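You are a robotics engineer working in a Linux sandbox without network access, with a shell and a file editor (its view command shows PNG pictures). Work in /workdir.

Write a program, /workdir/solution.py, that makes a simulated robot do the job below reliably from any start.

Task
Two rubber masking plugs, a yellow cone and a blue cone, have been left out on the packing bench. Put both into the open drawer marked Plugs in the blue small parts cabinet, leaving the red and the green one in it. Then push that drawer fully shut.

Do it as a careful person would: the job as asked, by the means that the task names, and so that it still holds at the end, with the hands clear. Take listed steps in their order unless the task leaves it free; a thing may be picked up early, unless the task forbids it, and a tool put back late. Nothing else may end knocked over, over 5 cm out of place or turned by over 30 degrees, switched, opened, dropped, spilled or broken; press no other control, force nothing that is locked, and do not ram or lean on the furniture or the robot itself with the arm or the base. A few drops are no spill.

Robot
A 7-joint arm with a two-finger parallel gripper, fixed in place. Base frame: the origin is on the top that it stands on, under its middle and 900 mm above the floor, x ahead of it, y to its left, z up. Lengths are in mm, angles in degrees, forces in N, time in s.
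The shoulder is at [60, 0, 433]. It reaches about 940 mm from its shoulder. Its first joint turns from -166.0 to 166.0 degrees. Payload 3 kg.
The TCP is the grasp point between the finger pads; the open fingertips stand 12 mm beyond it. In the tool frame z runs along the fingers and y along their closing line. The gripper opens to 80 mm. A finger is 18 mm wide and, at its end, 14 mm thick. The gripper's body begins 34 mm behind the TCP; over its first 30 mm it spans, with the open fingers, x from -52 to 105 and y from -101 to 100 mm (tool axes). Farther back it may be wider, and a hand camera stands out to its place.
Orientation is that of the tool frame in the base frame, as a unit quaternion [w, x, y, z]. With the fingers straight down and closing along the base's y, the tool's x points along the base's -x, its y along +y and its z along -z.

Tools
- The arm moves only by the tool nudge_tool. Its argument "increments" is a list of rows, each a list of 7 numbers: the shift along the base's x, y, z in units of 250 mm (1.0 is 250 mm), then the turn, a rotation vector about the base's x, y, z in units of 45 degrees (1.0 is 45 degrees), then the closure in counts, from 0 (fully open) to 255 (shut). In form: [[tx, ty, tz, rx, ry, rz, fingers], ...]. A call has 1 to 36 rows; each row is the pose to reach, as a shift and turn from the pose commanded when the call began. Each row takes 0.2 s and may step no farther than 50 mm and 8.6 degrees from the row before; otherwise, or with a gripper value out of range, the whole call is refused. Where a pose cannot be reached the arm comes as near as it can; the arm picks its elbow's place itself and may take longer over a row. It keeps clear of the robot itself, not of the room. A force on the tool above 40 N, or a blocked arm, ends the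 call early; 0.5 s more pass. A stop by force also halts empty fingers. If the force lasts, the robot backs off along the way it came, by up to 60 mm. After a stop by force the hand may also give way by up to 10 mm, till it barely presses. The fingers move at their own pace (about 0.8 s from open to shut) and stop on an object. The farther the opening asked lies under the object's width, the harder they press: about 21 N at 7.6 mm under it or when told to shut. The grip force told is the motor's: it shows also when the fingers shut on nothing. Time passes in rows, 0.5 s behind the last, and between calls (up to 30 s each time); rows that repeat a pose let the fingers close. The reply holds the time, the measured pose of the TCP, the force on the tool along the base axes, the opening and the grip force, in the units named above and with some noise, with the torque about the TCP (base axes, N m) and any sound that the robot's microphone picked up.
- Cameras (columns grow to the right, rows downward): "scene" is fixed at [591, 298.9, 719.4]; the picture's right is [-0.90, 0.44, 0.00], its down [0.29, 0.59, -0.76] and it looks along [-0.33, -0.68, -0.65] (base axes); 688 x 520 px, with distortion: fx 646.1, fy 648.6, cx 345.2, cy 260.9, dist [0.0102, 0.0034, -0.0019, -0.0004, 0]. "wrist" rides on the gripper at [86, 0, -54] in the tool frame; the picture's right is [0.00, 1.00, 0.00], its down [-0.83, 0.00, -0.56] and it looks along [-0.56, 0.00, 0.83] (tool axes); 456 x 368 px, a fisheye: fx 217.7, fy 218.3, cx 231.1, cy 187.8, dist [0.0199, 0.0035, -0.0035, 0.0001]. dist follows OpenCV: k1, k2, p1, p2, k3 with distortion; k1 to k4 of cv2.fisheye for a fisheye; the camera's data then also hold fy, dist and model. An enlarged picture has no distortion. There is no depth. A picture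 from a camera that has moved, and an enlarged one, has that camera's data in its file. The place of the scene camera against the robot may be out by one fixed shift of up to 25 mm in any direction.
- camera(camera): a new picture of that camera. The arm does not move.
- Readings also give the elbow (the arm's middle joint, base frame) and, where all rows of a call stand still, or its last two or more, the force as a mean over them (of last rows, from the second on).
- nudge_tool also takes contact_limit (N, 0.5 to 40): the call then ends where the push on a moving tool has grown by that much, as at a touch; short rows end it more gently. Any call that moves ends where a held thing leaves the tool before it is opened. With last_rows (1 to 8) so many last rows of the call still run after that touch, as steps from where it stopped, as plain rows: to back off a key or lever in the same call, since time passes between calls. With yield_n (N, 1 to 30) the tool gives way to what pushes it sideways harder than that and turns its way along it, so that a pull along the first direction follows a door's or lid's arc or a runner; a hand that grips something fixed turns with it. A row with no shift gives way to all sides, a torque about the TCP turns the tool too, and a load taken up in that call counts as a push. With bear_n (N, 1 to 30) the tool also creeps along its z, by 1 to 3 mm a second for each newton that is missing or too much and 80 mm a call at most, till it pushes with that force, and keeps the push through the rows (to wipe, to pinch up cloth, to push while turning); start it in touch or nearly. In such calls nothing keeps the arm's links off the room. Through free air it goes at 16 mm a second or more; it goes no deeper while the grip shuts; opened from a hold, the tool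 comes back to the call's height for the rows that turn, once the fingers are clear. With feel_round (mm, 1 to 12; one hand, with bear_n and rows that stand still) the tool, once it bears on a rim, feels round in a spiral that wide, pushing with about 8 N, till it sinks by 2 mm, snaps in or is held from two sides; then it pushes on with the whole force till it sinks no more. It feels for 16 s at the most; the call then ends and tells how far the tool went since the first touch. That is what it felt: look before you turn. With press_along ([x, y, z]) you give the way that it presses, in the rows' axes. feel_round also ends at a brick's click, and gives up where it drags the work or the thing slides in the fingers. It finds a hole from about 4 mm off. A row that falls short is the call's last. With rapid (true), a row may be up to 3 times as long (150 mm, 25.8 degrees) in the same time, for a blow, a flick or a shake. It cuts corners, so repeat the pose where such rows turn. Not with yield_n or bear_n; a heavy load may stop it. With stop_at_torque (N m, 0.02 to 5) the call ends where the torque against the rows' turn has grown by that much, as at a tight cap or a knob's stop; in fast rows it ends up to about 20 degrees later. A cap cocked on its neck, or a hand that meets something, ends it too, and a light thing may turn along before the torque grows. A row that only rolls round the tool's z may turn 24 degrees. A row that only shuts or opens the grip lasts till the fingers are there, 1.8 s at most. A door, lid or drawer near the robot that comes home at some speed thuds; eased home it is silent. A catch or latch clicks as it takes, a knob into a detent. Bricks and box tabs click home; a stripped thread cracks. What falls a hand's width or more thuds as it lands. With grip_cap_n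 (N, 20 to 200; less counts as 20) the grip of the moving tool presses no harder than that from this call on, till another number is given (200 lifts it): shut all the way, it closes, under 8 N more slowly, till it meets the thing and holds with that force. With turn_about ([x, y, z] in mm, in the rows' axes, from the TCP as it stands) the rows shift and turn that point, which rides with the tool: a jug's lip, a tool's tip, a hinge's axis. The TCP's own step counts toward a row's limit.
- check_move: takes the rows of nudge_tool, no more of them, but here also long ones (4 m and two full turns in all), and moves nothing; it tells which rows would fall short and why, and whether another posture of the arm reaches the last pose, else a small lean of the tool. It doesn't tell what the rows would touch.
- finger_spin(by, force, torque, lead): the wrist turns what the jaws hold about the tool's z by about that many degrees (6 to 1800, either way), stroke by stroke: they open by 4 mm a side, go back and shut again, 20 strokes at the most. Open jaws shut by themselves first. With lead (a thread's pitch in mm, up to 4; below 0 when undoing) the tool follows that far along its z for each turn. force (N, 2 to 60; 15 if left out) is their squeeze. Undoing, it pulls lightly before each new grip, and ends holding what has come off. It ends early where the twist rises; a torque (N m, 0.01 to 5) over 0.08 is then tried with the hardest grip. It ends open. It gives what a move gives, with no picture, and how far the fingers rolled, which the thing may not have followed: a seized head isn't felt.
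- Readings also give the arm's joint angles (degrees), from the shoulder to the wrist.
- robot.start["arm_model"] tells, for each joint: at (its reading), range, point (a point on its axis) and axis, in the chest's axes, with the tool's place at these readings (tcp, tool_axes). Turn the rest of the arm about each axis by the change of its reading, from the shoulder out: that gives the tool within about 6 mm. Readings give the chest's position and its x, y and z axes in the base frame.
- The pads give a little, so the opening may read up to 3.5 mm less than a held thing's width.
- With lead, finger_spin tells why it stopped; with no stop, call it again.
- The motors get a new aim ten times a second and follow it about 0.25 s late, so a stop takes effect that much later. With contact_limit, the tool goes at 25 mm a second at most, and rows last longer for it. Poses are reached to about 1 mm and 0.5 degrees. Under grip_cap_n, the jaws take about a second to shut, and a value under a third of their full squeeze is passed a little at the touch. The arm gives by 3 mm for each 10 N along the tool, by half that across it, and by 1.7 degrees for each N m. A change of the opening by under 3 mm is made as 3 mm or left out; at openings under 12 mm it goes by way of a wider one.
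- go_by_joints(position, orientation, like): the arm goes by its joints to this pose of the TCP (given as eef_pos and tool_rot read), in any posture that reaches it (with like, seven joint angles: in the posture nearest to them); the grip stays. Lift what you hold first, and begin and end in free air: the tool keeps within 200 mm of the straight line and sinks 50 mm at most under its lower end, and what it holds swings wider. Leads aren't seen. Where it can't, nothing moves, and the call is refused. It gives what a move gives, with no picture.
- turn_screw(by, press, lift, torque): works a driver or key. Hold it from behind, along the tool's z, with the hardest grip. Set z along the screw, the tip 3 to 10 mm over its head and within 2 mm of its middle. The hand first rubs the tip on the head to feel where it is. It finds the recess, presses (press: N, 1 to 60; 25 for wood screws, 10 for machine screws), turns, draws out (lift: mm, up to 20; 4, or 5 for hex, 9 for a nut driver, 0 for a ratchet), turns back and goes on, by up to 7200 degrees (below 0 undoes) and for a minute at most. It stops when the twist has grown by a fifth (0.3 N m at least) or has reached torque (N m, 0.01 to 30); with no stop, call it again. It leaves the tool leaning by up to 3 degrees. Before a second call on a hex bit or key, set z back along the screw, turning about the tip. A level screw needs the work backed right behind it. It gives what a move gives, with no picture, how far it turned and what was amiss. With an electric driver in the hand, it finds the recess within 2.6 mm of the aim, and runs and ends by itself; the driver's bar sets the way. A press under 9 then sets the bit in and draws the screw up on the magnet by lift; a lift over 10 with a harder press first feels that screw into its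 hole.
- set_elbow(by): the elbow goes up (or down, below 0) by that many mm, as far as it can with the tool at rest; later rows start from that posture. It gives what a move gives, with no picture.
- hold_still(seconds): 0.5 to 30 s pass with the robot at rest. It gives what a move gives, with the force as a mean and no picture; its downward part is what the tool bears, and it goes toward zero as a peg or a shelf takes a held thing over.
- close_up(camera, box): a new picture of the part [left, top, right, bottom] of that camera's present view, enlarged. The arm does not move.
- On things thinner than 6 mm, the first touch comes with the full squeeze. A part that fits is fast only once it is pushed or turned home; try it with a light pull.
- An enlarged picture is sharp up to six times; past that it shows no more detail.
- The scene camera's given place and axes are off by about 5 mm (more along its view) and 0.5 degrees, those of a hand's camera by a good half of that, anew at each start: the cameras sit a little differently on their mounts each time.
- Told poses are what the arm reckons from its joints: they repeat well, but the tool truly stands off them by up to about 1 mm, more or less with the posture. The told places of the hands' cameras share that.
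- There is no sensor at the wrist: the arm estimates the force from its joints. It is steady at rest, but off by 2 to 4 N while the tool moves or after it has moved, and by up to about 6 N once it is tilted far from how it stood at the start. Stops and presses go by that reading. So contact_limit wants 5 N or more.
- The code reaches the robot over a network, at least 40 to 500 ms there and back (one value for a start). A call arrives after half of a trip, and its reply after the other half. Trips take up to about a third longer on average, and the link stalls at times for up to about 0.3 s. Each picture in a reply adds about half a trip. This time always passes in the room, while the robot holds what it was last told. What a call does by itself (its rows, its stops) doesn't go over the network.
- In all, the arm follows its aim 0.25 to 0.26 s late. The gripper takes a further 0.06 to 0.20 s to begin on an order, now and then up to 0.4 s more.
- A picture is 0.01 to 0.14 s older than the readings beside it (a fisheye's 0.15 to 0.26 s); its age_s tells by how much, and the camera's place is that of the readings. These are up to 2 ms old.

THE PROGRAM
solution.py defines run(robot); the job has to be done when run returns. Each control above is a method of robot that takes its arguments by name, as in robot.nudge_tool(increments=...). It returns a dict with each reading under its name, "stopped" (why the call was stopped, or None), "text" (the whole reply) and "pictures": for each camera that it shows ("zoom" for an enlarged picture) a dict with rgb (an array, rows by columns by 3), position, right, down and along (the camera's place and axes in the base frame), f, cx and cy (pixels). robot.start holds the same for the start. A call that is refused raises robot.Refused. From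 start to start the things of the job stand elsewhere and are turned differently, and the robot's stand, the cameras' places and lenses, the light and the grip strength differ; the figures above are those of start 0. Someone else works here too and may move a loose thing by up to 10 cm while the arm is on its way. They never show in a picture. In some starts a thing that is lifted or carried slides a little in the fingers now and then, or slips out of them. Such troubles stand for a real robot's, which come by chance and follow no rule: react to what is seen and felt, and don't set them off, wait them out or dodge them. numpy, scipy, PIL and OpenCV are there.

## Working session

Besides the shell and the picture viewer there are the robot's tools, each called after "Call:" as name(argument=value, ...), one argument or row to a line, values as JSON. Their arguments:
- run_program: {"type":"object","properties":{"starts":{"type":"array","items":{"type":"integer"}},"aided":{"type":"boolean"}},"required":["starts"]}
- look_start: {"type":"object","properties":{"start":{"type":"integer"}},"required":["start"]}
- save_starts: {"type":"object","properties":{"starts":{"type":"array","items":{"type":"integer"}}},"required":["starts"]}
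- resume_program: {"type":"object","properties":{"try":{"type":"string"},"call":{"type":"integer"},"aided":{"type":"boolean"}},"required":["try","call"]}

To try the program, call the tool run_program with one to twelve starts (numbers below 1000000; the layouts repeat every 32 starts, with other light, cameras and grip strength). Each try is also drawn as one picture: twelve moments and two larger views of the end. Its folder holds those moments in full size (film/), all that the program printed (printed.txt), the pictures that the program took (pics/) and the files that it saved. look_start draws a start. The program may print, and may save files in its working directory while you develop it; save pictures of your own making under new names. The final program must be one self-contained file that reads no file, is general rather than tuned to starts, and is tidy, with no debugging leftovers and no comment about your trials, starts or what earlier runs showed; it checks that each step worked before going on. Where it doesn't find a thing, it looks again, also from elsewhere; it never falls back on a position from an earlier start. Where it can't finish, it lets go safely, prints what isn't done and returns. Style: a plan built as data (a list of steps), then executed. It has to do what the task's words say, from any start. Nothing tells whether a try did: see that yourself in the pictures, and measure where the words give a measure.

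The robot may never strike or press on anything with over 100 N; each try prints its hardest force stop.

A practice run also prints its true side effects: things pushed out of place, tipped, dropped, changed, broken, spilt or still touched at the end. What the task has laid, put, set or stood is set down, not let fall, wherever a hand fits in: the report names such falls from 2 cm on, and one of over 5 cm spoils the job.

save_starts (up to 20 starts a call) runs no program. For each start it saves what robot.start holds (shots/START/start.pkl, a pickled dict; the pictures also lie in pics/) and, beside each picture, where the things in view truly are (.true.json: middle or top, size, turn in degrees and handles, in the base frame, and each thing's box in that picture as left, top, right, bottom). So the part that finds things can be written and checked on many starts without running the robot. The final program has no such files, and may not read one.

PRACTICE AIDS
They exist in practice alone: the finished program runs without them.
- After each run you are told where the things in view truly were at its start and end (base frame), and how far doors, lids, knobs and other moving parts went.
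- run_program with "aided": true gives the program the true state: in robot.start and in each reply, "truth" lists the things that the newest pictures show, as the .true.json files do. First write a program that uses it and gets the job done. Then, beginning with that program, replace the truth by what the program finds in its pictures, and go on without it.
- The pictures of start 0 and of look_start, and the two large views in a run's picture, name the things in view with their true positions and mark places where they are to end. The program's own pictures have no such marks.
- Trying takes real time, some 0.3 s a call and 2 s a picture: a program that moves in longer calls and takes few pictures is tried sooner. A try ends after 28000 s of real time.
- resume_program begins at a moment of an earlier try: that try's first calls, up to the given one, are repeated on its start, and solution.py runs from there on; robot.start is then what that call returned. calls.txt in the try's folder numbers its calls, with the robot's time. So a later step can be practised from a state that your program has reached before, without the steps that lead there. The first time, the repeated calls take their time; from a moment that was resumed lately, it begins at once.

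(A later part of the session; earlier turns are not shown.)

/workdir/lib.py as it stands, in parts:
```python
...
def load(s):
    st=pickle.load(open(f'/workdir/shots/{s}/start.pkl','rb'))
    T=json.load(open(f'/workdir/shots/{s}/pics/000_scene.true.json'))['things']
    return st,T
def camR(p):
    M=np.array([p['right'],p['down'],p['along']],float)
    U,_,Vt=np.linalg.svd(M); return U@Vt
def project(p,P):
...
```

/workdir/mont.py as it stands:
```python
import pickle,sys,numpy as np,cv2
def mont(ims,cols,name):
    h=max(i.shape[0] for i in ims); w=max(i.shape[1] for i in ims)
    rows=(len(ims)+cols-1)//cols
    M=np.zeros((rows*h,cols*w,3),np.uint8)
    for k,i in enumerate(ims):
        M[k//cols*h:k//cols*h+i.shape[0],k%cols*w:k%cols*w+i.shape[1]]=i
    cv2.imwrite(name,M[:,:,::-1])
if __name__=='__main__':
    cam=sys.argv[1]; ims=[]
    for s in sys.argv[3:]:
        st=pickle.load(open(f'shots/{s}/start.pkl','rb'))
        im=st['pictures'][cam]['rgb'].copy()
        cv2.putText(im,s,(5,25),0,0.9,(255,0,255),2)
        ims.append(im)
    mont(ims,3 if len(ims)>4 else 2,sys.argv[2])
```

Call:
run_program(
  starts=[18],
)

```text
start 18: the program ran to its end; ended at 21 s after 14 calls; force stops 0; side effects: none; picture: runs/008_start18/film.png
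truly, at the start (base frame, mm): masking cone middle [347.0, -42.0, 13.0], turned -42.0 degrees; parts plugs top [513.0, -245.0, 21.0], turned 180.0 degrees; masking cone middle [402.0, -84.0, 13.0], turned -126.0 degrees; plugs parts drawer middle [513.0, -211.0, 40.0], slid to 130.0 (shut 0.0, open 152.0); packing paper wad middle [532.0, 35.0, 21.0]; sample box middle [330.0, 73.0, 22.0], turned 170.0 degrees
truly, at the end (base frame, mm): masking cone middle [347.0, -42.0, 13.0], turned -42.0 degrees; parts plugs top [513.0, -245.0, 21.0], turned 180.0 degrees; masking cone middle [402.0, -84.0, 13.0], turned -126.0 degrees; plugs parts drawer middle [513.0, -211.0, 40.0], slid to 130.0 (shut 0.0, open 152.0); sample box middle [330.0, 73.0, 22.0], turned 170.0 degrees; packing paper wad middle [532.0, 35.0, 21.0]
truly, parts that move: plugs parts drawer slides from 0 (shut) to 152 (open) mm: 130 at the start, 130 to 130 on the way, 130 at the end
 2.1  0.1 -2.2  0.2 -0.3 -0.2  0.1] [ 0.15 -0.57  0.1 ] dt 2.6 None []
[50, 10, -10, 140, 20, 30, -150] -> [-6.1 -0.1  5.9  0.  -2.2  0.   1.6] [-0.03  0.04  0.23] dt 6.7 None []
[51, 10, -10, 140, 20, 30, -150] -> [-6.6 -0.1  6.4  0.  -2.4 -0.1  1.8] [ 0.18 -0.21  0.23] dt 1.0 None []
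[70, 10, -40, 130, 60, 40, 60] -> [-4.4 -0.6  4.5  0.1 -1.3 -0.8  0.9] [ 0.57 -0.27  0.61] dt 5.8 None []
[40, 5, 0, 150, 0, 30, 40] -> [ 0.   0.1  0.   0.1 -0.1 -0.1 -0.1] [-0.09 -0.16 -0.57] dt 2.3 None []
[378.9 267.5 213. ]
[300, 100, 21] {'stopped': None, 'text': 'every row is in reach'} ['stopped', 'text', 'every row is in reach', 'pictures']
[240, 100, 21] {'stopped': None, 'text': "would fall short: row 1 (row 1: the arm would meet the robot's body; short by 17.0 mm and 0.0 degrees; no clear posture reaches the last pose from here; it does with the tool turned by [-11.0, 11.0, 0.0] degrees about the base axes)"} ['stopped', 'text', 'would fall short', 'pictures']
[200, 100, 21] {'stopped': None, 'text': "would fall short: row 1 (row 1: the arm would meet the robot's body; short by 46.0 mm and 0.0 degrees; no clear posture reaches the last pose from here; it does with the tool turned by [0.0, 30.0, -2.0] degrees about the base axes)"} ['stopped', 'text', 'would fall short', 'pictures']
[159, 74, 16] {'stopped': None, 'text': "would fall short: row 1 (row 1: the arm would meet the robot's body; short by 12.0 mm and 1.0 degrees; no clear posture reaches the last pose from here; it does with the tool turned by [-11.0, 0.0, 11.0] degrees about the base axes)"} ['stopped', 'text', 'would fall short', 'pictures']
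[159, 74, 16] {'stopped': None, 'text': 'every row is in reach'} ['stopped', 'text', 'every row is in reach', 'pictures']
[159, 74, 16] {'stopped': None, 'text': 'would fall short: row 1 (row 1: joint 7 at its end (1 is at the shoulder); short by 62.0 mm and 32.0 degrees; another posture of the arm reaches the last pose)'} ['stopped', 'text', 'would fall short', 'pictures']
[100, 150, 140] {'stopped': None, 'text': "would fall short: row 1 (row 1: the arm would meet the robot's body; short by 114.0 mm and 0.0 degrees; no clear posture reaches the last pose from here)"} ['stopped', 'text', 'would fall short', 'pictures']
[100, 180, 90] {'stopped': None, 'text': "would fall short: row 1 (row 1: the arm would meet the robot's body; short by 59.0 mm and 0.0 degrees; no clear posture reaches the last pose from here)"} ['stopped', 'text', 'would fall short', 'pictures']
```

View /workdir/runs/008_start18/film.png

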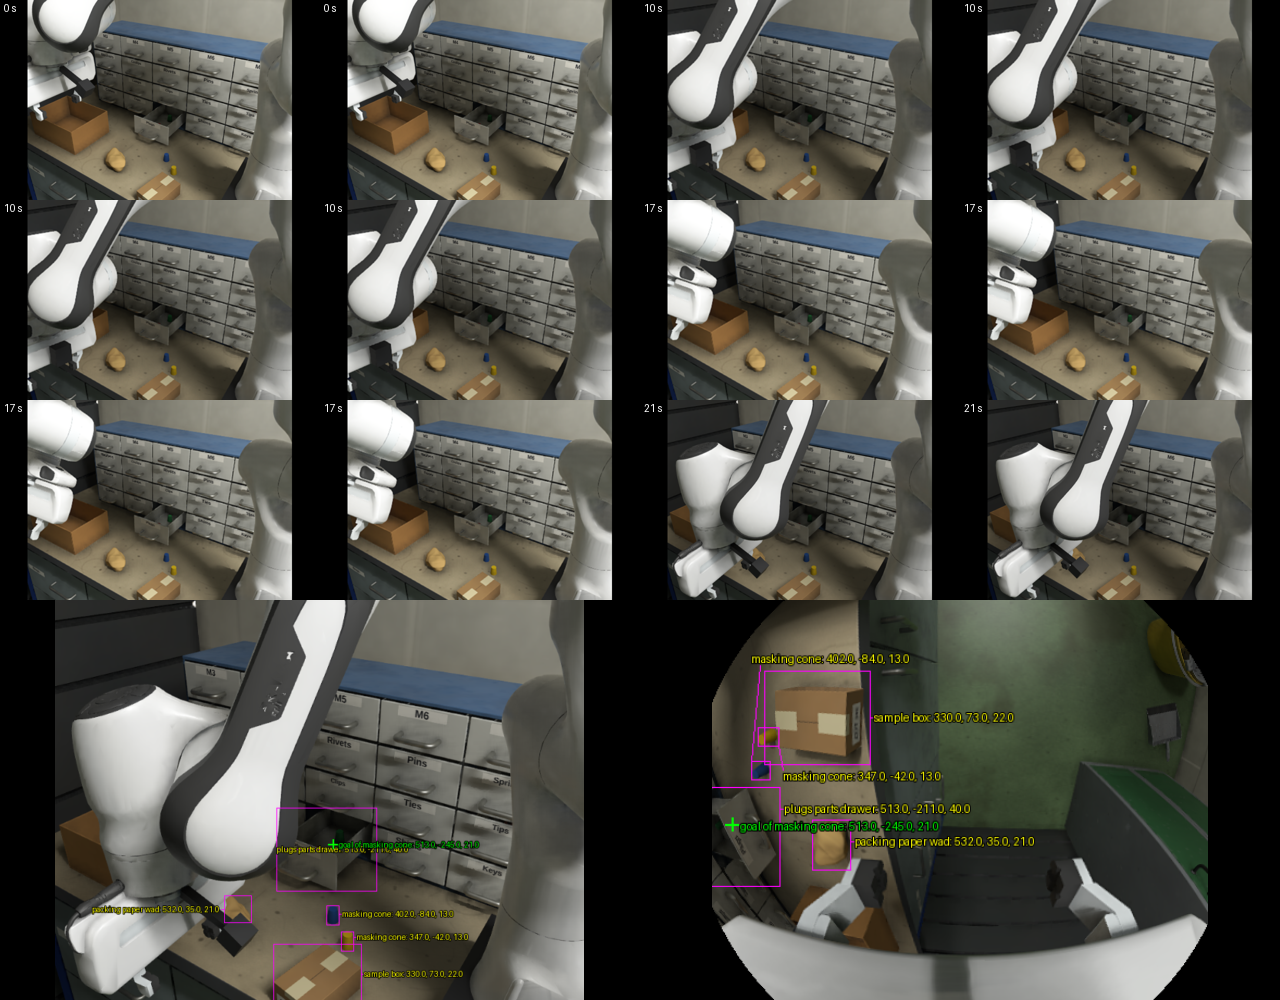

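```bash
cd /workdir; head -3 runs/008_start18/printed.txt; cat runs/008_start18/calls.txt | head -7; ls runs/008_start18/film
```

```text
[30, -10, 0, 140, 0, 50, 30] -> [-2.4  0.   2.4  0.   0.5 -0.1 -0.4] [ 0.07 -0.38  0.11] dt 1.0 None []
[10, -10, 30, 140, 10, 50, 100] -> [ 2.1  0.1 -2.2  0.2 -0.3 -0.2  0.1] [ 0.15 -0.57  0.1 ] dt 2.6 None []
[50, 10, -10, 140, 20, 30, -150] -> [-6.1 -0.1  5.9  0.  -2.2  0.   1.6] [-0.03  0.04  0.23] dt 6.7 None []
1 1.0 s go_by_joints
2 3.6 s go_by_joints
3 10.3 s go_by_joints
4 11.3 s go_by_joints
5 17.1 s go_by_joints
6 19.4 s go_by_joints
7 19.6 s check_move
00_0s.png
01_0s.png
02_10s.png
03_10s.png
04_10s.png
05_10s.png
06_17s.png
07_17s.png
08_17s.png
09_17s.png
10_21s.png
11_21s.png
```

```bash
cd /workdir; cat > fitdims.py <<'EOF'
from lib import *
from mont import mont
from scipy.optimize import least_squares
from scipy.ndimage import map_coordinates
o=np.array([512.4,212.8,0]); a=np.array([-1,1,0])/2**.5; F=np.array([[a[1],-a[0],0],a,[0,0,1]]).T
V=[]
for r,ds in (('006',0),('007',.8)):
    for s in pickle.load(open(f'runs/{r}_start5/shots.pkl','rb')):
        if s['pic'].get('model')=='fisheye': V.append((s['tag'],s['pic'],ds,s['last']))
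P0=dict(u0=0,yaw=0,vf=-64,z0=8.5,pw=79.5,pt=92,pb=11,pv=66,th=4,wu=56.5,wz=72,hv=100,hz=39,hu=35,cx=0,cy=0,cz=0,rx=0,ry=0,rz=0)
K=list(P0)
def segs(P,ds):
    S=[]
    for j in range(1,4): S+=[((-400,P['vf'],P['z0']+86*j),(-85,P['vf'],P['z0']+86*j),-1),((85,P['vf'],P['z0']+86*j),(400,P['vf'],P['z0']+86*j),-1)]
    for k in (-2.5,-1.5,-.5,.5,1.5): S.append(((163*k,P['vf'],100 if abs(k)<1 else 15),(163*k,P['vf'],340),-1))
    pv=P['pv']+ds
    S.append(((-75,pv-2,P['pt']),(75,pv-2,P['pt']),1))
    for g in (-1,1):
        S.append(((g*P['wu'],-50,P['wz']),(g*P['wu'],55,P['wz']),1))
        S.append(((g*P['pw'],pv-2,15),(g*P['pw'],pv-2,88),0))
        S.append(((g*P['hu'],pv+6,P['hz']),(g*P['hu'],pv+22,P['hz']),2))
    S.append(((-22,P['hv']+ds,P['hz']),(22,P['hv']+ds,P['hz']),2))
    S.append(((-75,pv,P['pb']),(75,pv,P['pb']),0))
    return S
def pts(P,ds):
    A=[];T=[];kind=[]
    for a,b,k in segs(P,ds):
        n=24 if k<2 else 6
        A.append(np.linspace(a,b,n));T.append(np.tile((np.array(b)-a)/np.linalg.norm(np.array(b)-a),(n,1)));kind+=[k]*n
    return np.vstack(A),np.vstack(T),np.array(kind)
def cam(p,P):
    p=dict(p);R=camR(p);p['position']=p['position']+np.array([P['cx'],P['cy'],P['cz']])@R
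    R=Rot.from_rotvec([P['rx'],P['ry'],P['rz']],degrees=True).as_matrix()@R
    p['right'],p['down'],p['along']=R;return p
def world(X,P): return (X@Rot.from_euler('z',P['yaw'],degrees=True).as_matrix().T+[P['u0'],0,0])@F.T+o
def hit(c,X,lo,hi):
    d=X-c;t0=(np.array(lo)-c)/d;t1=(np.array(hi)-c)/d
    tn=np.minimum(t0,t1).max(1);tf=np.maximum(t0,t1).min(1)
    return (tn<tf)&(tn<1-5/np.linalg.norm(d,axis=1))&(tf>0)
P=dict(P0)
for it,rad in enumerate([7,5,4,3,2.5,2.5]):
    obs=[];ims=[]
    for tag,p,ds,last in V:
        X,T,kind=pts(P,ds);c=cam(p,P);uv=project(c,world(X,P));t=project(c,world(X+T,P))-uv;t/=np.linalg.norm(t,axis=1)[:,None];n=t[:,::-1]*[1,-1]
        cl=(c['position']-o)@F
        vis=~hit(cl,X,[-80,61,11],[80,66,92])&~hit(cl,X,[-58,-100,16],[58,62,71])&(np.hypot(uv[:,0]-231,uv[:,1]-188)<235)&(uv[:,0]>8)&(uv[:,0]<447)&(uv[:,1]>8)&(uv[:,1]<335-np.abs(uv[:,0]-231)**2/1100)&~((uv[:,1]>245)&(np.abs(uv[:,0]-231)>68)&(np.abs(uv[:,0]-231)<165))
        g=np.log(cv2.GaussianBlur(p['rgb'].astype(np.float32).mean(2),(0,0),.8)+12)
        s=np.arange(-rad,rad+.01,.25);dist=np.linalg.norm(X-cl,axis=1);mm=218/dist
        def prof(off):
            return sum(map_coordinates(g,(uv[:,None]+n[:,None]*(s[None,:]+off[:,None])[...,None]+k*t[:,None])[...,::-1].transpose(2,0,1),order=1) for k in(-1.5,0,1.5))/3
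        w=np.where(kind==2,7*mm+1,np.where(kind==0,1,2.5*mm+1.2));c0,cl_,cr=prof(0*w),prof(-w),prof(w)
        cm=(prof(-w*.4)+prof(w*.4)+c0)/3
        r=np.where((kind==0)[:,None],np.abs(cl_-cr),np.where((kind==-1)[:,None],np.minimum(cl_,cr)-c0,np.where((kind==2)[:,None],cm-(cl_+cr)/2,c0-np.maximum(cl_,cr))))
        k=r.argmax(1);ok=vis&(r.max(1)>.08)&(k>0)&(k<len(s)-1)
        m=uv+n*s[k][:,None];obs.append((p,ds,ok,m,n))
        im=cv2.resize(p['rgb'],None,fx=1.5,fy=1.5)
        for q,qq in zip(uv[ok],m[ok]): cv2.circle(im,tuple(np.round((q+.5)*1.5-.5).astype(int)),1,(0,255,0),-1);cv2.circle(im,tuple(np.round((qq+.5)*1.5-.5).astype(int)),1,(255,0,0),-1)
        ims.append(im)
    def res(x):
        Q=dict(zip(K,x))
        return np.concatenate([((project(cam(p,Q),world(pts(Q,ds)[0],Q))-m)*n).sum(1)[ok] for p,ds,ok,m,n in obs]+[(x-[P0[k] for k in K])*.03])
    r=least_squares(res,[P[k] for k in K],loss='soft_l1',f_scale=.4);P=dict(zip(K,r.x))
    print({k:round(float(v),2) for k,v in P.items()},np.median(np.abs(r.fun)),len(r.fun))
mont([ims[i] for i in (0,1,2,7,9,10)],3,'v/a.png')
EOF
python3 fitdims.py | tail -2
```

```text
{'u0': -0.06, 'yaw': 0.25, 'vf': -61.83, 'z0': 23.17, 'pw': 80.64, 'pt': 104.51, 'pb': 26.32, 'pv': 68.57, 'th': 4.0, 'wu': 56.53, 'wz': 84.16, 'hv': 100.52, 'hz': 51.63, 'hu': 34.75, 'cx': -0.93, 'cy': 4.42, 'cz': -9.76, 'rx': -0.1, 'ry': -0.42, 'rz': 0.06} 0.410826243920166 1136
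{'u0': -0.06, 'yaw': 0.25, 'vf': -61.9, 'z0': 23.23, 'pw': 80.64, 'pt': 104.6, 'pb': 26.47, 'pv': 68.59, 'th': 4.0, 'wu': 56.53, 'wz': 84.22, 'hv': 100.53, 'hz': 51.7, 'hu': 34.82, 'cx': -0.94, 'cy': 4.48, 'cz': -9.81, 'rx': -0.1, 'ry': -0.43, 'rz': 0.06} 0.37946649559430945 1136
```

View /workdir/v/a.png

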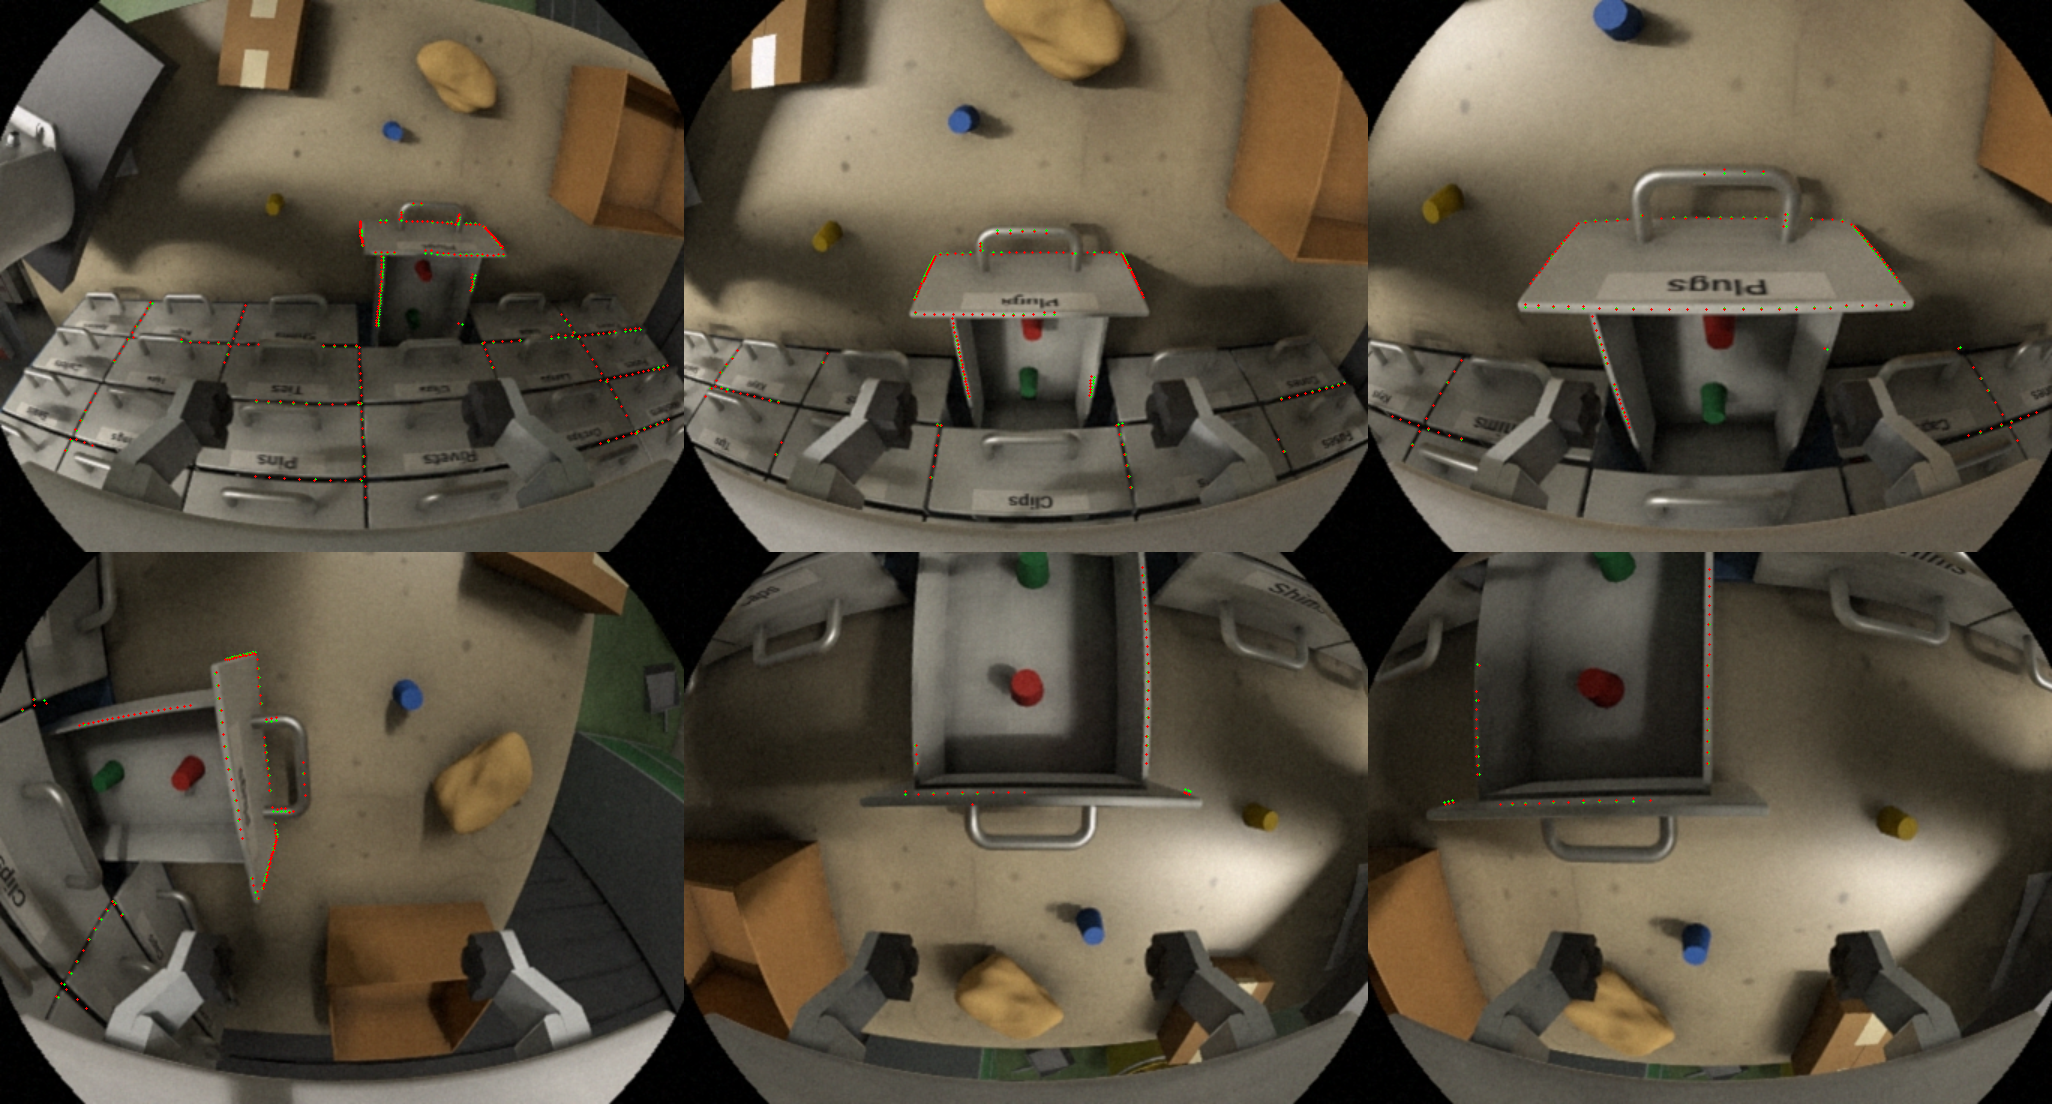

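```bash
cd /workdir; mkdir -p src; cat > src/10_head.py <<'EOF'
"""Put the yellow and the blue masking plug into the open Plugs drawer and shut it.

Lengths are in mm, angles in degrees. The cabinet frame has its origin on the bench under the middle of the
Plugs drawer, in the plane of the shut fronts: u runs along the fronts, v out of them, z up.
"""
import heapq
from dataclasses import dataclass, field, replace

import cv2
import numpy as np
from scipy.ndimage import map_coordinates
from scipy.optimize import least_squares
from scipy.spatial.transform import Rotation

# Shapes of the cabinet and of the plugs.
COLUMN, ROW, CABINET_TOP, CABINET_DEPTH = 163.0, 86.0, 362.0, 200.0
PANEL_HALF, PANEL_FOOT, PANEL_TOP, PANEL_THICK = 80.0, 14.0, 92.0, 4.0
WALL_IN, WALL_OUT, WALL_TOP, DRAWER_FLOOR, DRAWER_TRAVEL = 54.5, 58.5, 72.0, 21.0, 152.0
BAR_OUT, BAR_Z, BAR_HALF, BAR_RADIUS = 32.0, 39.0, 35.0, 5.0
PLUG_HEIGHT, PLUG_FOOT, PLUG_TIP = 26.0, 11.0, 8.0
UP = np.array([0.0, 0.0, 1.0])


class Unfinished(Exception):
    """A part of the job cannot be done."""


def unit(v):
    v = np.asarray(v, float)
    return v / np.maximum(np.linalg.norm(v, axis=-1, keepdims=True), 1e-9)


def heading(degrees):
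    a = np.radians(degrees)
    return np.stack([np.cos(a), np.sin(a), np.zeros_like(a)], -1)


def tool_axes(yaw, pitch=0.0, roll=0.0):
    """Fingers down with the camera toward yaw; pitch leans the hand to the camera's side, roll across it."""
    yaw, pitch, roll = np.broadcast_arrays(yaw, pitch, roll)
    angles = np.stack([yaw, pitch, roll + 180.0], -1)
    return Rotation.from_euler('ZYX', angles.reshape(-1, 3), degrees=True).as_matrix().reshape(yaw.shape + (3, 3))


def grid(*axes):
    return np.stack(np.meshgrid(*axes, indexing='ij'), -1).reshape(-1, len(axes)).astype(float)


@dataclass(frozen=True)
class Cabinet:
    x: float
    y: float
    yaw: float
    slide: float

    @property
    def axes(self):
        return np.array([heading(self.yaw), heading(self.yaw + 90), UP]).T

    def to_base(self, p):
        return np.asarray(p, float) @ self.axes.T + [self.x, self.y, 0]

    def local(self, p):
        return (np.asarray(p, float) - [self.x, self.y, 0]) @ self.axes

    def holds(self, p):
        u, v, _ = self.local(p)
        return abs(u) < WALL_IN and v < self.slide - PANEL_THICK


@dataclass(frozen=True)
class Plug:
    colour: str
    centre: np.ndarray
    axis: np.ndarray

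    @property
    def lying(self):
        return abs(self.axis[2]) < 0.7

    def rims(self):
        a = unit(np.cross(self.axis, [0.6, 0.64, 0.48]))
        ring = heading(np.arange(0, 360, 15))[:, :2] @ np.array([a, np.cross(self.axis, a)])
        half = self.axis * PLUG_HEIGHT / 2
        return self.centre + np.vstack([ring * PLUG_FOOT - half, ring * PLUG_TIP + half])

    def balls(self):
        return np.array([[*(self.centre + self.axis * t), r] for t, r in ((-5, 11.0), (0, 10.0), (6, 9.5))])

EOF
cat > src/20_arm.py <<'EOF'

# ---------------------------------------------------------------- the arm and what it can run into

LINKS = [(0, 333, 0), (0, 0, -90), (0, 316, 90), (82.5, 0, 90), (-82.5, 384, -90), (0, 0, 90), (88, 0, 90)]
JOINT_SIGN = np.array([1, 1, 1, -1, 1, -1, 1.0])
JOINT_ZERO = np.array([0, 0, 0, 0, 0, 180, 45.0])
JOINT_LOW = np.array([-155, -90, -120, 30, -140, -22, -195.0])
JOINT_HIGH = np.array([155, 90, 120, 168, 140, 120, 106.0])
MOUNT = np.array([60.0, 0.0, 100.0])
TOOL = np.array([[-.70711, -.70711, 0, 0], [.70711, -.70711, 0, 0], [0, 0, 1, 207], [0, 0, 0, 1]])
LINK_BALLS = {
    2: [(0, 0, 30, 58), (0, 0, 75, 55), (0, -120, 0, 58), (0, -170, 0, 58)],
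    3: [(0, 0, -60, 55), (0, 0, -100, 60), (82, 58, 0, 54), (82, 20, 0, 55)],
    4: [(0, 0, 20, 55), (0, 0, 58, 54), (-82, 95, 0, 58), (-82, 60, 0, 55)],
    5: [(0, 0, -220, 58), (0, 45, -180, 45), (0, 75, -140, 32), (0, 85, -100, 30), (0, 92, -60, 32),
        (0, 50, 0, 52), (0, 82, 0, 48)],
    6: [(0, 0, 9, 50), (45, 0, 0, 48), (88, 35, 0, 46), (88, 0, 0, 46), (88, -25, 0, 46), (88, 50, 0, 38)],
}
UPPER_ARM, FOREARM = slice(0, 4), slice(12, None)


def hand_balls():
    """Balls (x, y, z, radius) that fill the hand, its camera and the last link, in the tool frame."""
    lens = grid([-11, 11], [-11, 11], [-11, 11]) @ Rotation.from_euler('y', -34, degrees=True).as_matrix().T
    return np.vstack([
        grid([0], np.linspace(-81, 81, 13), [-54, -74, -93], [20]),
        grid([-14.5, 14.5], np.linspace(-96, 96, 19), [-39], [5]),
        grid([-14, 14], [-96, 96], [-51, -63, -75, -87], [5]),
        grid([0], [55, 72, 88], [-112], [14]),
        grid([-48], [-12, 0, 12], [-51, -65, -80], [4]),
        grid([-39], [0], [-58, -73], [13]),
        np.c_[lens + [93, 0, -69], np.full(8, 3.0)],
        [(93, 0, -69, 15), (70, 0, -79, 8), (55, 0, -85, 8), (40, 0, -90, 8), (0, 0, -105, 33), (0, 0, -140, 46)],
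        grid([-12, 12], [-55, -76], [-130], [20]),
        np.c_[heading(np.arange(0, 360, 30))[:, :2] * 35, np.full(12, -117.0), np.full(12, 10.0)],
    ])


HAND_BALLS = hand_balls()
FINGER_BALLS = np.vstack([grid([-6.5, 0, 6.5], [2.5, 11.5], [9.5, 3, -4], [2.5]), grid([-6, 6], [14], [-14], [4.5]),
                          grid([-6, 6], [20], [-23, -30], [4.5])])


def finger_balls(opening):
    one = FINGER_BALLS + [0, opening / 2, 0, 0]
    return np.vstack([one, one * [1, -1, 1, 1]])


def link_frames(q):
    """Frames of the seven links and of the tool, for joint readings of shape (n, 7)."""
    t = np.radians(np.atleast_2d(q) * JOINT_SIGN + JOINT_ZERO)
    frame = np.eye(4)
    frame[:3, 3] = MOUNT
    frames = []
    for (a, d, twist), c, s in zip(LINKS, np.cos(t).T, np.sin(t).T):
        ca, sa = np.cos(np.radians(twist)), np.sin(np.radians(twist))
        step = np.zeros((len(t), 4, 4))
        step[:, 0, 0], step[:, 0, 1], step[:, 0, 3], step[:, 3, 3] = c, -s, a, 1
        step[:, 1, 0], step[:, 1, 1], step[:, 1, 2], step[:, 1, 3] = s * ca, c * ca, -sa, -d * sa
        step[:, 2, 0], step[:, 2, 1], step[:, 2, 2], step[:, 2, 3] = s * sa, c * sa, ca, d * ca
        frame = frame @ step
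        frames.append(frame)
    return np.stack(frames + [frame @ TOOL], 1)


def solve_joints(q, p, R, rounds, keep_third=False):
    """Least joint motion from q to the poses p, R. Returns the joints and whether they reach in range."""
    q = np.array(q, float)
    for left in range(rounds, -1, -1):
        frames = link_frames(q)
        tool = frames[:, 7]
        turn = Rotation.from_matrix(R @ tool[:, :3, :3].transpose(0, 2, 1)).as_rotvec()
        error = np.c_[(p - tool[:, :3, 3]) / 400, turn]
        if not left:
            break
        axis = frames[:, :7, :3, 2] * JOINT_SIGN[:, None]
        jacobian = np.concatenate([np.cross(axis, tool[:, None, :3, 3] - frames[:, :7, :3, 3]) / 400, axis], 2)
        if keep_third:
            jacobian[:, 2] = 0
        gram = jacobian.transpose(0, 2, 1) @ jacobian + 1e-4 * np.eye(6)
        step = np.degrees(jacobian @ np.linalg.solve(gram, error[..., None]))[..., 0]
        q += step / np.maximum(1, np.abs(step).max(1, keepdims=True) / 25)
    if keep_third:
        q[:, 6] = (q[:, 6] + 225) % 360 - 225
    return q, (np.abs(error).max(1) < 2e-3) & (joint_room(q) > 0)


def joint_room(q):
    return np.minimum(q - JOINT_LOW, JOINT_HIGH - q).min(-1)


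def postures(p, R, elbows=(-45, -25, -10, 0, 10, 25, 45)):
    """Joint angles that reach each pose, for several places of the elbow, and the pose that each belongs to."""
    pose, third = grid(np.arange(len(p)), elbows).T
    pose = pose.astype(int)
    wrist = p[pose] - 207 * R[pose, :, 2] - MOUNT
    bearing = np.degrees(np.arctan2(wrist[:, 1], wrist[:, 0]))
    q = np.tile([0, 20, 0, 140, 0, 35, 0.0], (len(pose), 1))
    q[:, 0], q[:, 2] = bearing - third, third
    q[:, 6] = (bearing - np.degrees(np.arctan2(-R[pose, 0, 1], R[pose, 1, 1])) + 225) % 360 - 225
    q, ok = solve_joints(q, p[pose], R[pose], 22, keep_third=True)
    return q[ok], pose[ok]


def box_distance(points, low, high):
    low, high = np.asarray(low, np.float32), np.asarray(high, np.float32)
    x, y, z = (np.abs(points[..., k] - (low[k] + high[k]) / 2) - (high[k] - low[k]) / 2 for k in range(3))
    inside = np.minimum(np.maximum(np.maximum(x, y), z), 0)
    return np.sqrt(np.maximum(x, 0) ** 2 + np.maximum(y, 0) ** 2 + np.maximum(z, 0) ** 2) + inside


def post_distance(points, x, y, radius, top):
    side = np.hypot(points[..., 0] - x, points[..., 1] - y) - radius
    above = points[..., 2] - top
    return np.hypot(np.maximum(side, 0), np.maximum(above, 0)) + np.minimum(np.maximum(side, above), 0)


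def stand_distance(points):
    """Distance to the robot's own plate, pedestal, mast and column."""
    return np.minimum.reduce([
        box_distance(points, (-207, -137, 63), (147, 217, 102)), box_distance(points, (-95, -95, 100), (80, 95, 190)),
        post_distance(points, 0, 0, 125, 65), post_distance(points, -165, 175, 30, 1500),
        post_distance(points, 60, 0, 72, 240), post_distance(points, 60, 0, 66, 400)])


def drawer_boxes(slide):
    """Panel, walls and floor of the open drawer."""
    back, inner = slide - 185, slide - PANEL_THICK
    return [((-PANEL_HALF, inner, PANEL_FOOT), (PANEL_HALF, slide, PANEL_TOP)),
            ((-WALL_OUT, inner - 4, 16), (WALL_OUT, inner, WALL_TOP)),
            ((-WALL_OUT, back, 16), (-WALL_IN, inner, WALL_TOP)), ((WALL_IN, back, 16), (WALL_OUT, inner, WALL_TOP))]


def handle_boxes(slide):
    low, high, end = BAR_Z - BAR_RADIUS, BAR_Z + BAR_RADIUS, BAR_HALF + BAR_RADIUS
    bar = slide + BAR_OUT
    return [((-end + 4, bar - BAR_RADIUS, low), (end - 4, bar + BAR_RADIUS, high)),
            ((-end, slide, low), (BAR_RADIUS - BAR_HALF, bar, high)),
            ((BAR_HALF - BAR_RADIUS, slide, low), (end, bar, high))]


@dataclass(frozen=True)
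class Room:
    """What the arm has to stay clear of, and how it holds its fingers."""
    cabinet: Cabinet
    clutter: tuple = ()
    plugs: tuple = ()
    opening: float = 80.0
    load: np.ndarray = field(default_factory=lambda: np.zeros((0, 4)))
    handle: bool = True

    def distance(self, points):
        points = np.asarray(points, np.float32)
        slide = self.cabinet.slide
        local = self.cabinet.local(points).astype(np.float32)
        boxes = [((-900, -CABINET_DEPTH, 0), (900, 0, CABINET_TOP)), ((-900, -900, 0), (900, -CABINET_DEPTH, 2000))]
        boxes += drawer_boxes(slide) + (handle_boxes(slide) if self.handle else [])
        parts = [box_distance(local, *box) for box in boxes]
        column = np.round(local[..., 0] / COLUMN)
        row = np.clip(np.round((local[..., 2] - BAR_Z) / ROW), column == 0, 3)
        nearest = local - np.stack([column * COLUMN, 0 * row, row * ROW + BAR_Z], -1)
        parts.append(box_distance(nearest, (-BAR_HALF, 0, 0), (BAR_HALF, BAR_OUT, 0)) - BAR_RADIUS)
        for (x, y), (length, width), angle, top in self.clutter:
            flat = (points - np.float32([x, y, 0])) @ np.float32([heading(angle), heading(angle + 90), UP]).T
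            parts.append(box_distance(flat, (-length / 2, -width / 2, -50), (length / 2, width / 2, top)))
        for plug in self.plugs:
            parts += [np.linalg.norm(points - np.float32(b[:3]), axis=-1) - b[3] for b in plug.balls()]
        return np.minimum.reduce(parts)

    def hand_clearance(self, p, R):
        """Gap round the hand at each pose. Fingers and load are granted 3 mm less, and the bench itself."""
        fine = np.vstack([finger_balls(self.opening), self.load])
        balls = np.vstack([HAND_BALLS, fine])
        is_fine = np.arange(len(balls)) >= len(HAND_BALLS)
        gaps = []
        for k in range(0, len(p), 400):
            points = np.float32(p[k:k + 400, None] + balls[:, :3] @ R[k:k + 400].transpose(0, 2, 1))
            gap = np.minimum(self.distance(points) + 3 * is_fine, stand_distance(points) - 3)
            gaps.append((np.minimum(gap, points[..., 2] + 25 * is_fine) - balls[:, 3]).min(1))
        return np.concatenate(gaps) if gaps else np.zeros(0)

    def arm_clearance(self, q):
        """Gap round the links for each posture, less a reserve for the elbow's drift."""
        frames = link_frames(q)
        radii = np.concatenate([np.array(b)[:, 3] for b in LINK_BALLS.values()])
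        points = np.concatenate([frames[:, k - 1, None, :3, 3] + np.array(b)[:, :3] @ frames[:, k - 1, :3, :3].mT
                                 for k, b in LINK_BALLS.items()], 1)
        outer = (np.minimum(self.distance(points), points[..., 2]) - radii).min(1)
        wrist, wrist_radii = points[:, FOREARM], radii[FOREARM]
        stand = (stand_distance(wrist) - wrist_radii).min(1)
        apart = np.linalg.norm(wrist[:, 3:, None] - points[:, None, UPPER_ARM], axis=-1)
        own = (apart - wrist_radii[3:, None] - radii[UPPER_ARM]).min((1, 2))
        return np.minimum.reduce([outer, stand, own]) - 6

    def clearance(self, q):
        tool = link_frames(q)[:, 7]
        return np.minimum(self.arm_clearance(q), self.hand_clearance(tool[:, :3, 3], tool[:, :3, :3]))

    def line_clearance(self, q, p0, p1, R, steps=5):
        """Follow straight moves from postures q: the joints at their ends and the least gap on the way."""
        gap = np.full(len(q), np.inf)
        for s in np.linspace(0, 1, steps + 1):
            q, ok = solve_joints(q, p0 + s * (p1 - p0), R, 3)
            gap = np.minimum(gap, np.where(ok, self.clearance(q), -99))
        return q, gap

EOF
cat > build.sh <<'EOF'
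#!/bin/bash
cd /workdir; cat src/*.py > sol.py
EOF
chmod +x build.sh; ./build.sh; cat >> lib.py <<'EOF'
def truth_cab(T,S):
    o,F=frame(T); p=o-62.5*F[:,1]
    return S.Cabinet(p[0],p[1],np.degrees(np.arctan2(F[1,0],F[0,0])),130.)
EOF
cat > t_grasp.py <<'EOF'
from lib import *
import sol as S,time
np.set_printoptions(precision=0)
BOX={0:None}
for s in range(32):
    st,T=load(s);cab=truth_cab(T,S)
    T2=json.load(open(f'shots/{s}/pics/000_wrist.true.json'))['things']
    cl=[(tuple(cab.to_base([19,246+62,0])[:2]),(95,75),cab.yaw,48)]
    b=[t for t in T+T2 if t['name']=='sample box']
    if b: cl.append((tuple(b[0]['centre'][:2]),(81,116),b[0]['yaw'],47))
    plugs=[S.Plug(c,np.array(t['centre']),S.UP) for c,t in zip('yb',[t for t in T if t['name']=='masking cone' and t['centre'][2]<20])]
    for pl in plugs:
        t0=time.time()
        room=S.Room(cab,tuple(cl),tuple(p for p in plugs if p is not pl),36.)
        G=S.grid(np.arange(0,360,10),[0,-10,10,-20,20,-30,30,-40,40,-50,50,-60],[0,-12,12])
        R=S.tool_axes(*G.T);p=pl.centre+np.where((G[:,1]==0)&(G[:,2]==0),8,5)[:,None]*S.UP
        hc=room.hand_clearance(p,R);k=np.where(hc>0)[0]
        out=''
        if len(k):
            q,i=S.postures(p[k],R[k],(-45,-20,0,20,45));i=k[i];c=np.minimum(hc[i],room.arm_clearance(q))
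            up=(G[i,1]==0)&(G[i,2]==0)
            if up.any() and c[up].max()>8: continue
            if len(c):
              j=c.argmax();out=f'up {c[up].max() if up.any() else -99:.0f} best {c[j]:.0f} {G[i[j]]-[cab.yaw,0,0]} {q[j]} n>8 {(c>8).sum()} noroll {c[G[i,2]==0].max() if (G[i,2]==0).any() else -99:.0f}'
        print(s,pl.colour,cab.local(pl.centre)[:2],'box' if b else '',f'hand {hc.max():.0f}',out,f'{time.time()-t0:.1f}s')
EOF
python3 t_grasp.py
```

```text
0 y [-354.  199.]  hand 10 up -99 best 10 [170. -50.   0.] [ 18.  50. -20. 155.  38.  35. -35.] n>8 10 noroll 10 0.1s
2 y [-193.  142.] box hand 29 up -99 best 29 [320.  10.   0.] [  8.  45. -20. 154. 112.  21.  98.] n>8 33 noroll 29 0.1s
3 y [-307.  118.] box hand -7  0.1s
3 b [-120.  197.] box hand 6 up -99 best 6 [130. -20.  12.] [150.  59. -45. 142.  81.  54. -11.] n>8 0 noroll 4 0.1s
6 y [-385.  130.] box hand 0 up -99 best -40 [ 90. -30. -12.] [-102.   43.   20.  164.   31.    4.  -21.] n>8 0 noroll -99 0.1s
7 y [-322.  198.] box hand 18 up -99 best 18 [295.  20. -12.] [ -78.   39.    0.  164.   13.    1. -163.] n>8 102 noroll 16 0.1s
7 b [-175.   88.] box hand 24 up -0 best 24 [ 65.  10. -12.] [ -4.  69. -45. 141. 129.  34.   1.] n>8 72 noroll 16 0.1s
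11 b [-54. 171.] box hand 13 up 6 best 13 [285. -40. -12.] [ 119.   78.  -45.  132.   54.   23. -111.] n>8 49 noroll 12 0.1s
12 b [-117.  132.] box hand 11 up 8 best 11 [330. -10.   0.] [ 23.  48. -20. 131. 123.  10.  98.] n>8 10 noroll 11 0.1s
13 y [-306.  274.]  hand 12 up -99 best 12 [125. -40.  12.] [  9.  67. -45. 149.  83.  75. -28.] n>8 122 noroll 11 0.1s
14 y [-288.   89.] box hand 24 up 1 best 20 [100.   0.  12.] [ 51.  74. -45. 154. 113.  53. -19.] n>8 31 noroll 9 0.1s
17 b [-123.  115.] box hand 19 up 5 best 19 [325. -20. -12.] [ -97.   46.   20.  130. -122.   29.  -63.] n>8 32 noroll 14 0.1s
19 y [-270.  212.] box hand -4  0.1s
21 y [-267.  152.]  hand 16 up -99 best 16 [315.  20. -12.] [ -71.   42.  -20.  164.  -23.   -5. -158.] n>8 12 noroll 11 0.1s
21 b [-129.   97.]  hand 18 up -99 best 6 [215.   0.  12.] [  -4.   68.  -45.  148.  133.   42. -154.] n>8 0 noroll -99 0.1s
22 y [-223.  188.]  hand 24 up -99 best 24 [335.  20.  12.] [ -7.  64. -45. 155.  99.  62. 102.] n>8 77 noroll 21 0.1s
23 y [-283.  151.]  hand 27 up -99 best 25 [20.  0. 12.] [ 18.  43. -20. 157. 118.  29.  40.] n>8 263 noroll 25 0.2s
24 y [-225.   85.] box hand 17 up 3 best 17 [230. -30.  12.] [ 33.  61. -45. 151. -39. -13. -13.] n>8 90 noroll 13 0.1s
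24 b [-173.   95.] box hand 18 up 7 best 18 [ 50.  20. -12.] [ 59.  77. -45. 138. 106.  29.  53.] n>8 64 noroll 15 0.1s
27 y [-315.   89.]  hand -1  0.0s
27 b [-182.   89.]  hand 24 up 1 best 22 [225. -30.  12.] [ -62.   42.  -20.  146. -122.   22.   43.] n>8 42 noroll 20 0.1s
29 y [-188.  239.]  hand 19 up -99 best 19 [195. -40.   0.] [ 31.  76. -45. 148.  78.  63. -67.] n>8 235 noroll 19 0.1s
29 b [-54. 140.]  hand 1 up -99 best 1 [265. -20.  12.] [  19.   79.  -45.  142.  137.   35. -182.] n>8 0 noroll 0 0.1s
30 y [-192.   93.] box hand 20 up 4 best 18 [ 75.   0. -12.] [ 99.  66. -45. 151. 136.  47.  -4.] n>8 34 noroll 11 0.1s
30 b [-42. 265.] box hand 14 up 7 best 14 [ 45. -20. -12.] [115.  64. -45. 136. 139.  40.  48.] n>8 25 noroll 8 0.1s
31 b [-93. 112.] box hand 1 up -99 best 1 [ 20. -10. -12.] [ 47.  65. -45. 139. 130.  36.  55.] n>8 0 noroll -99 0.1s
```

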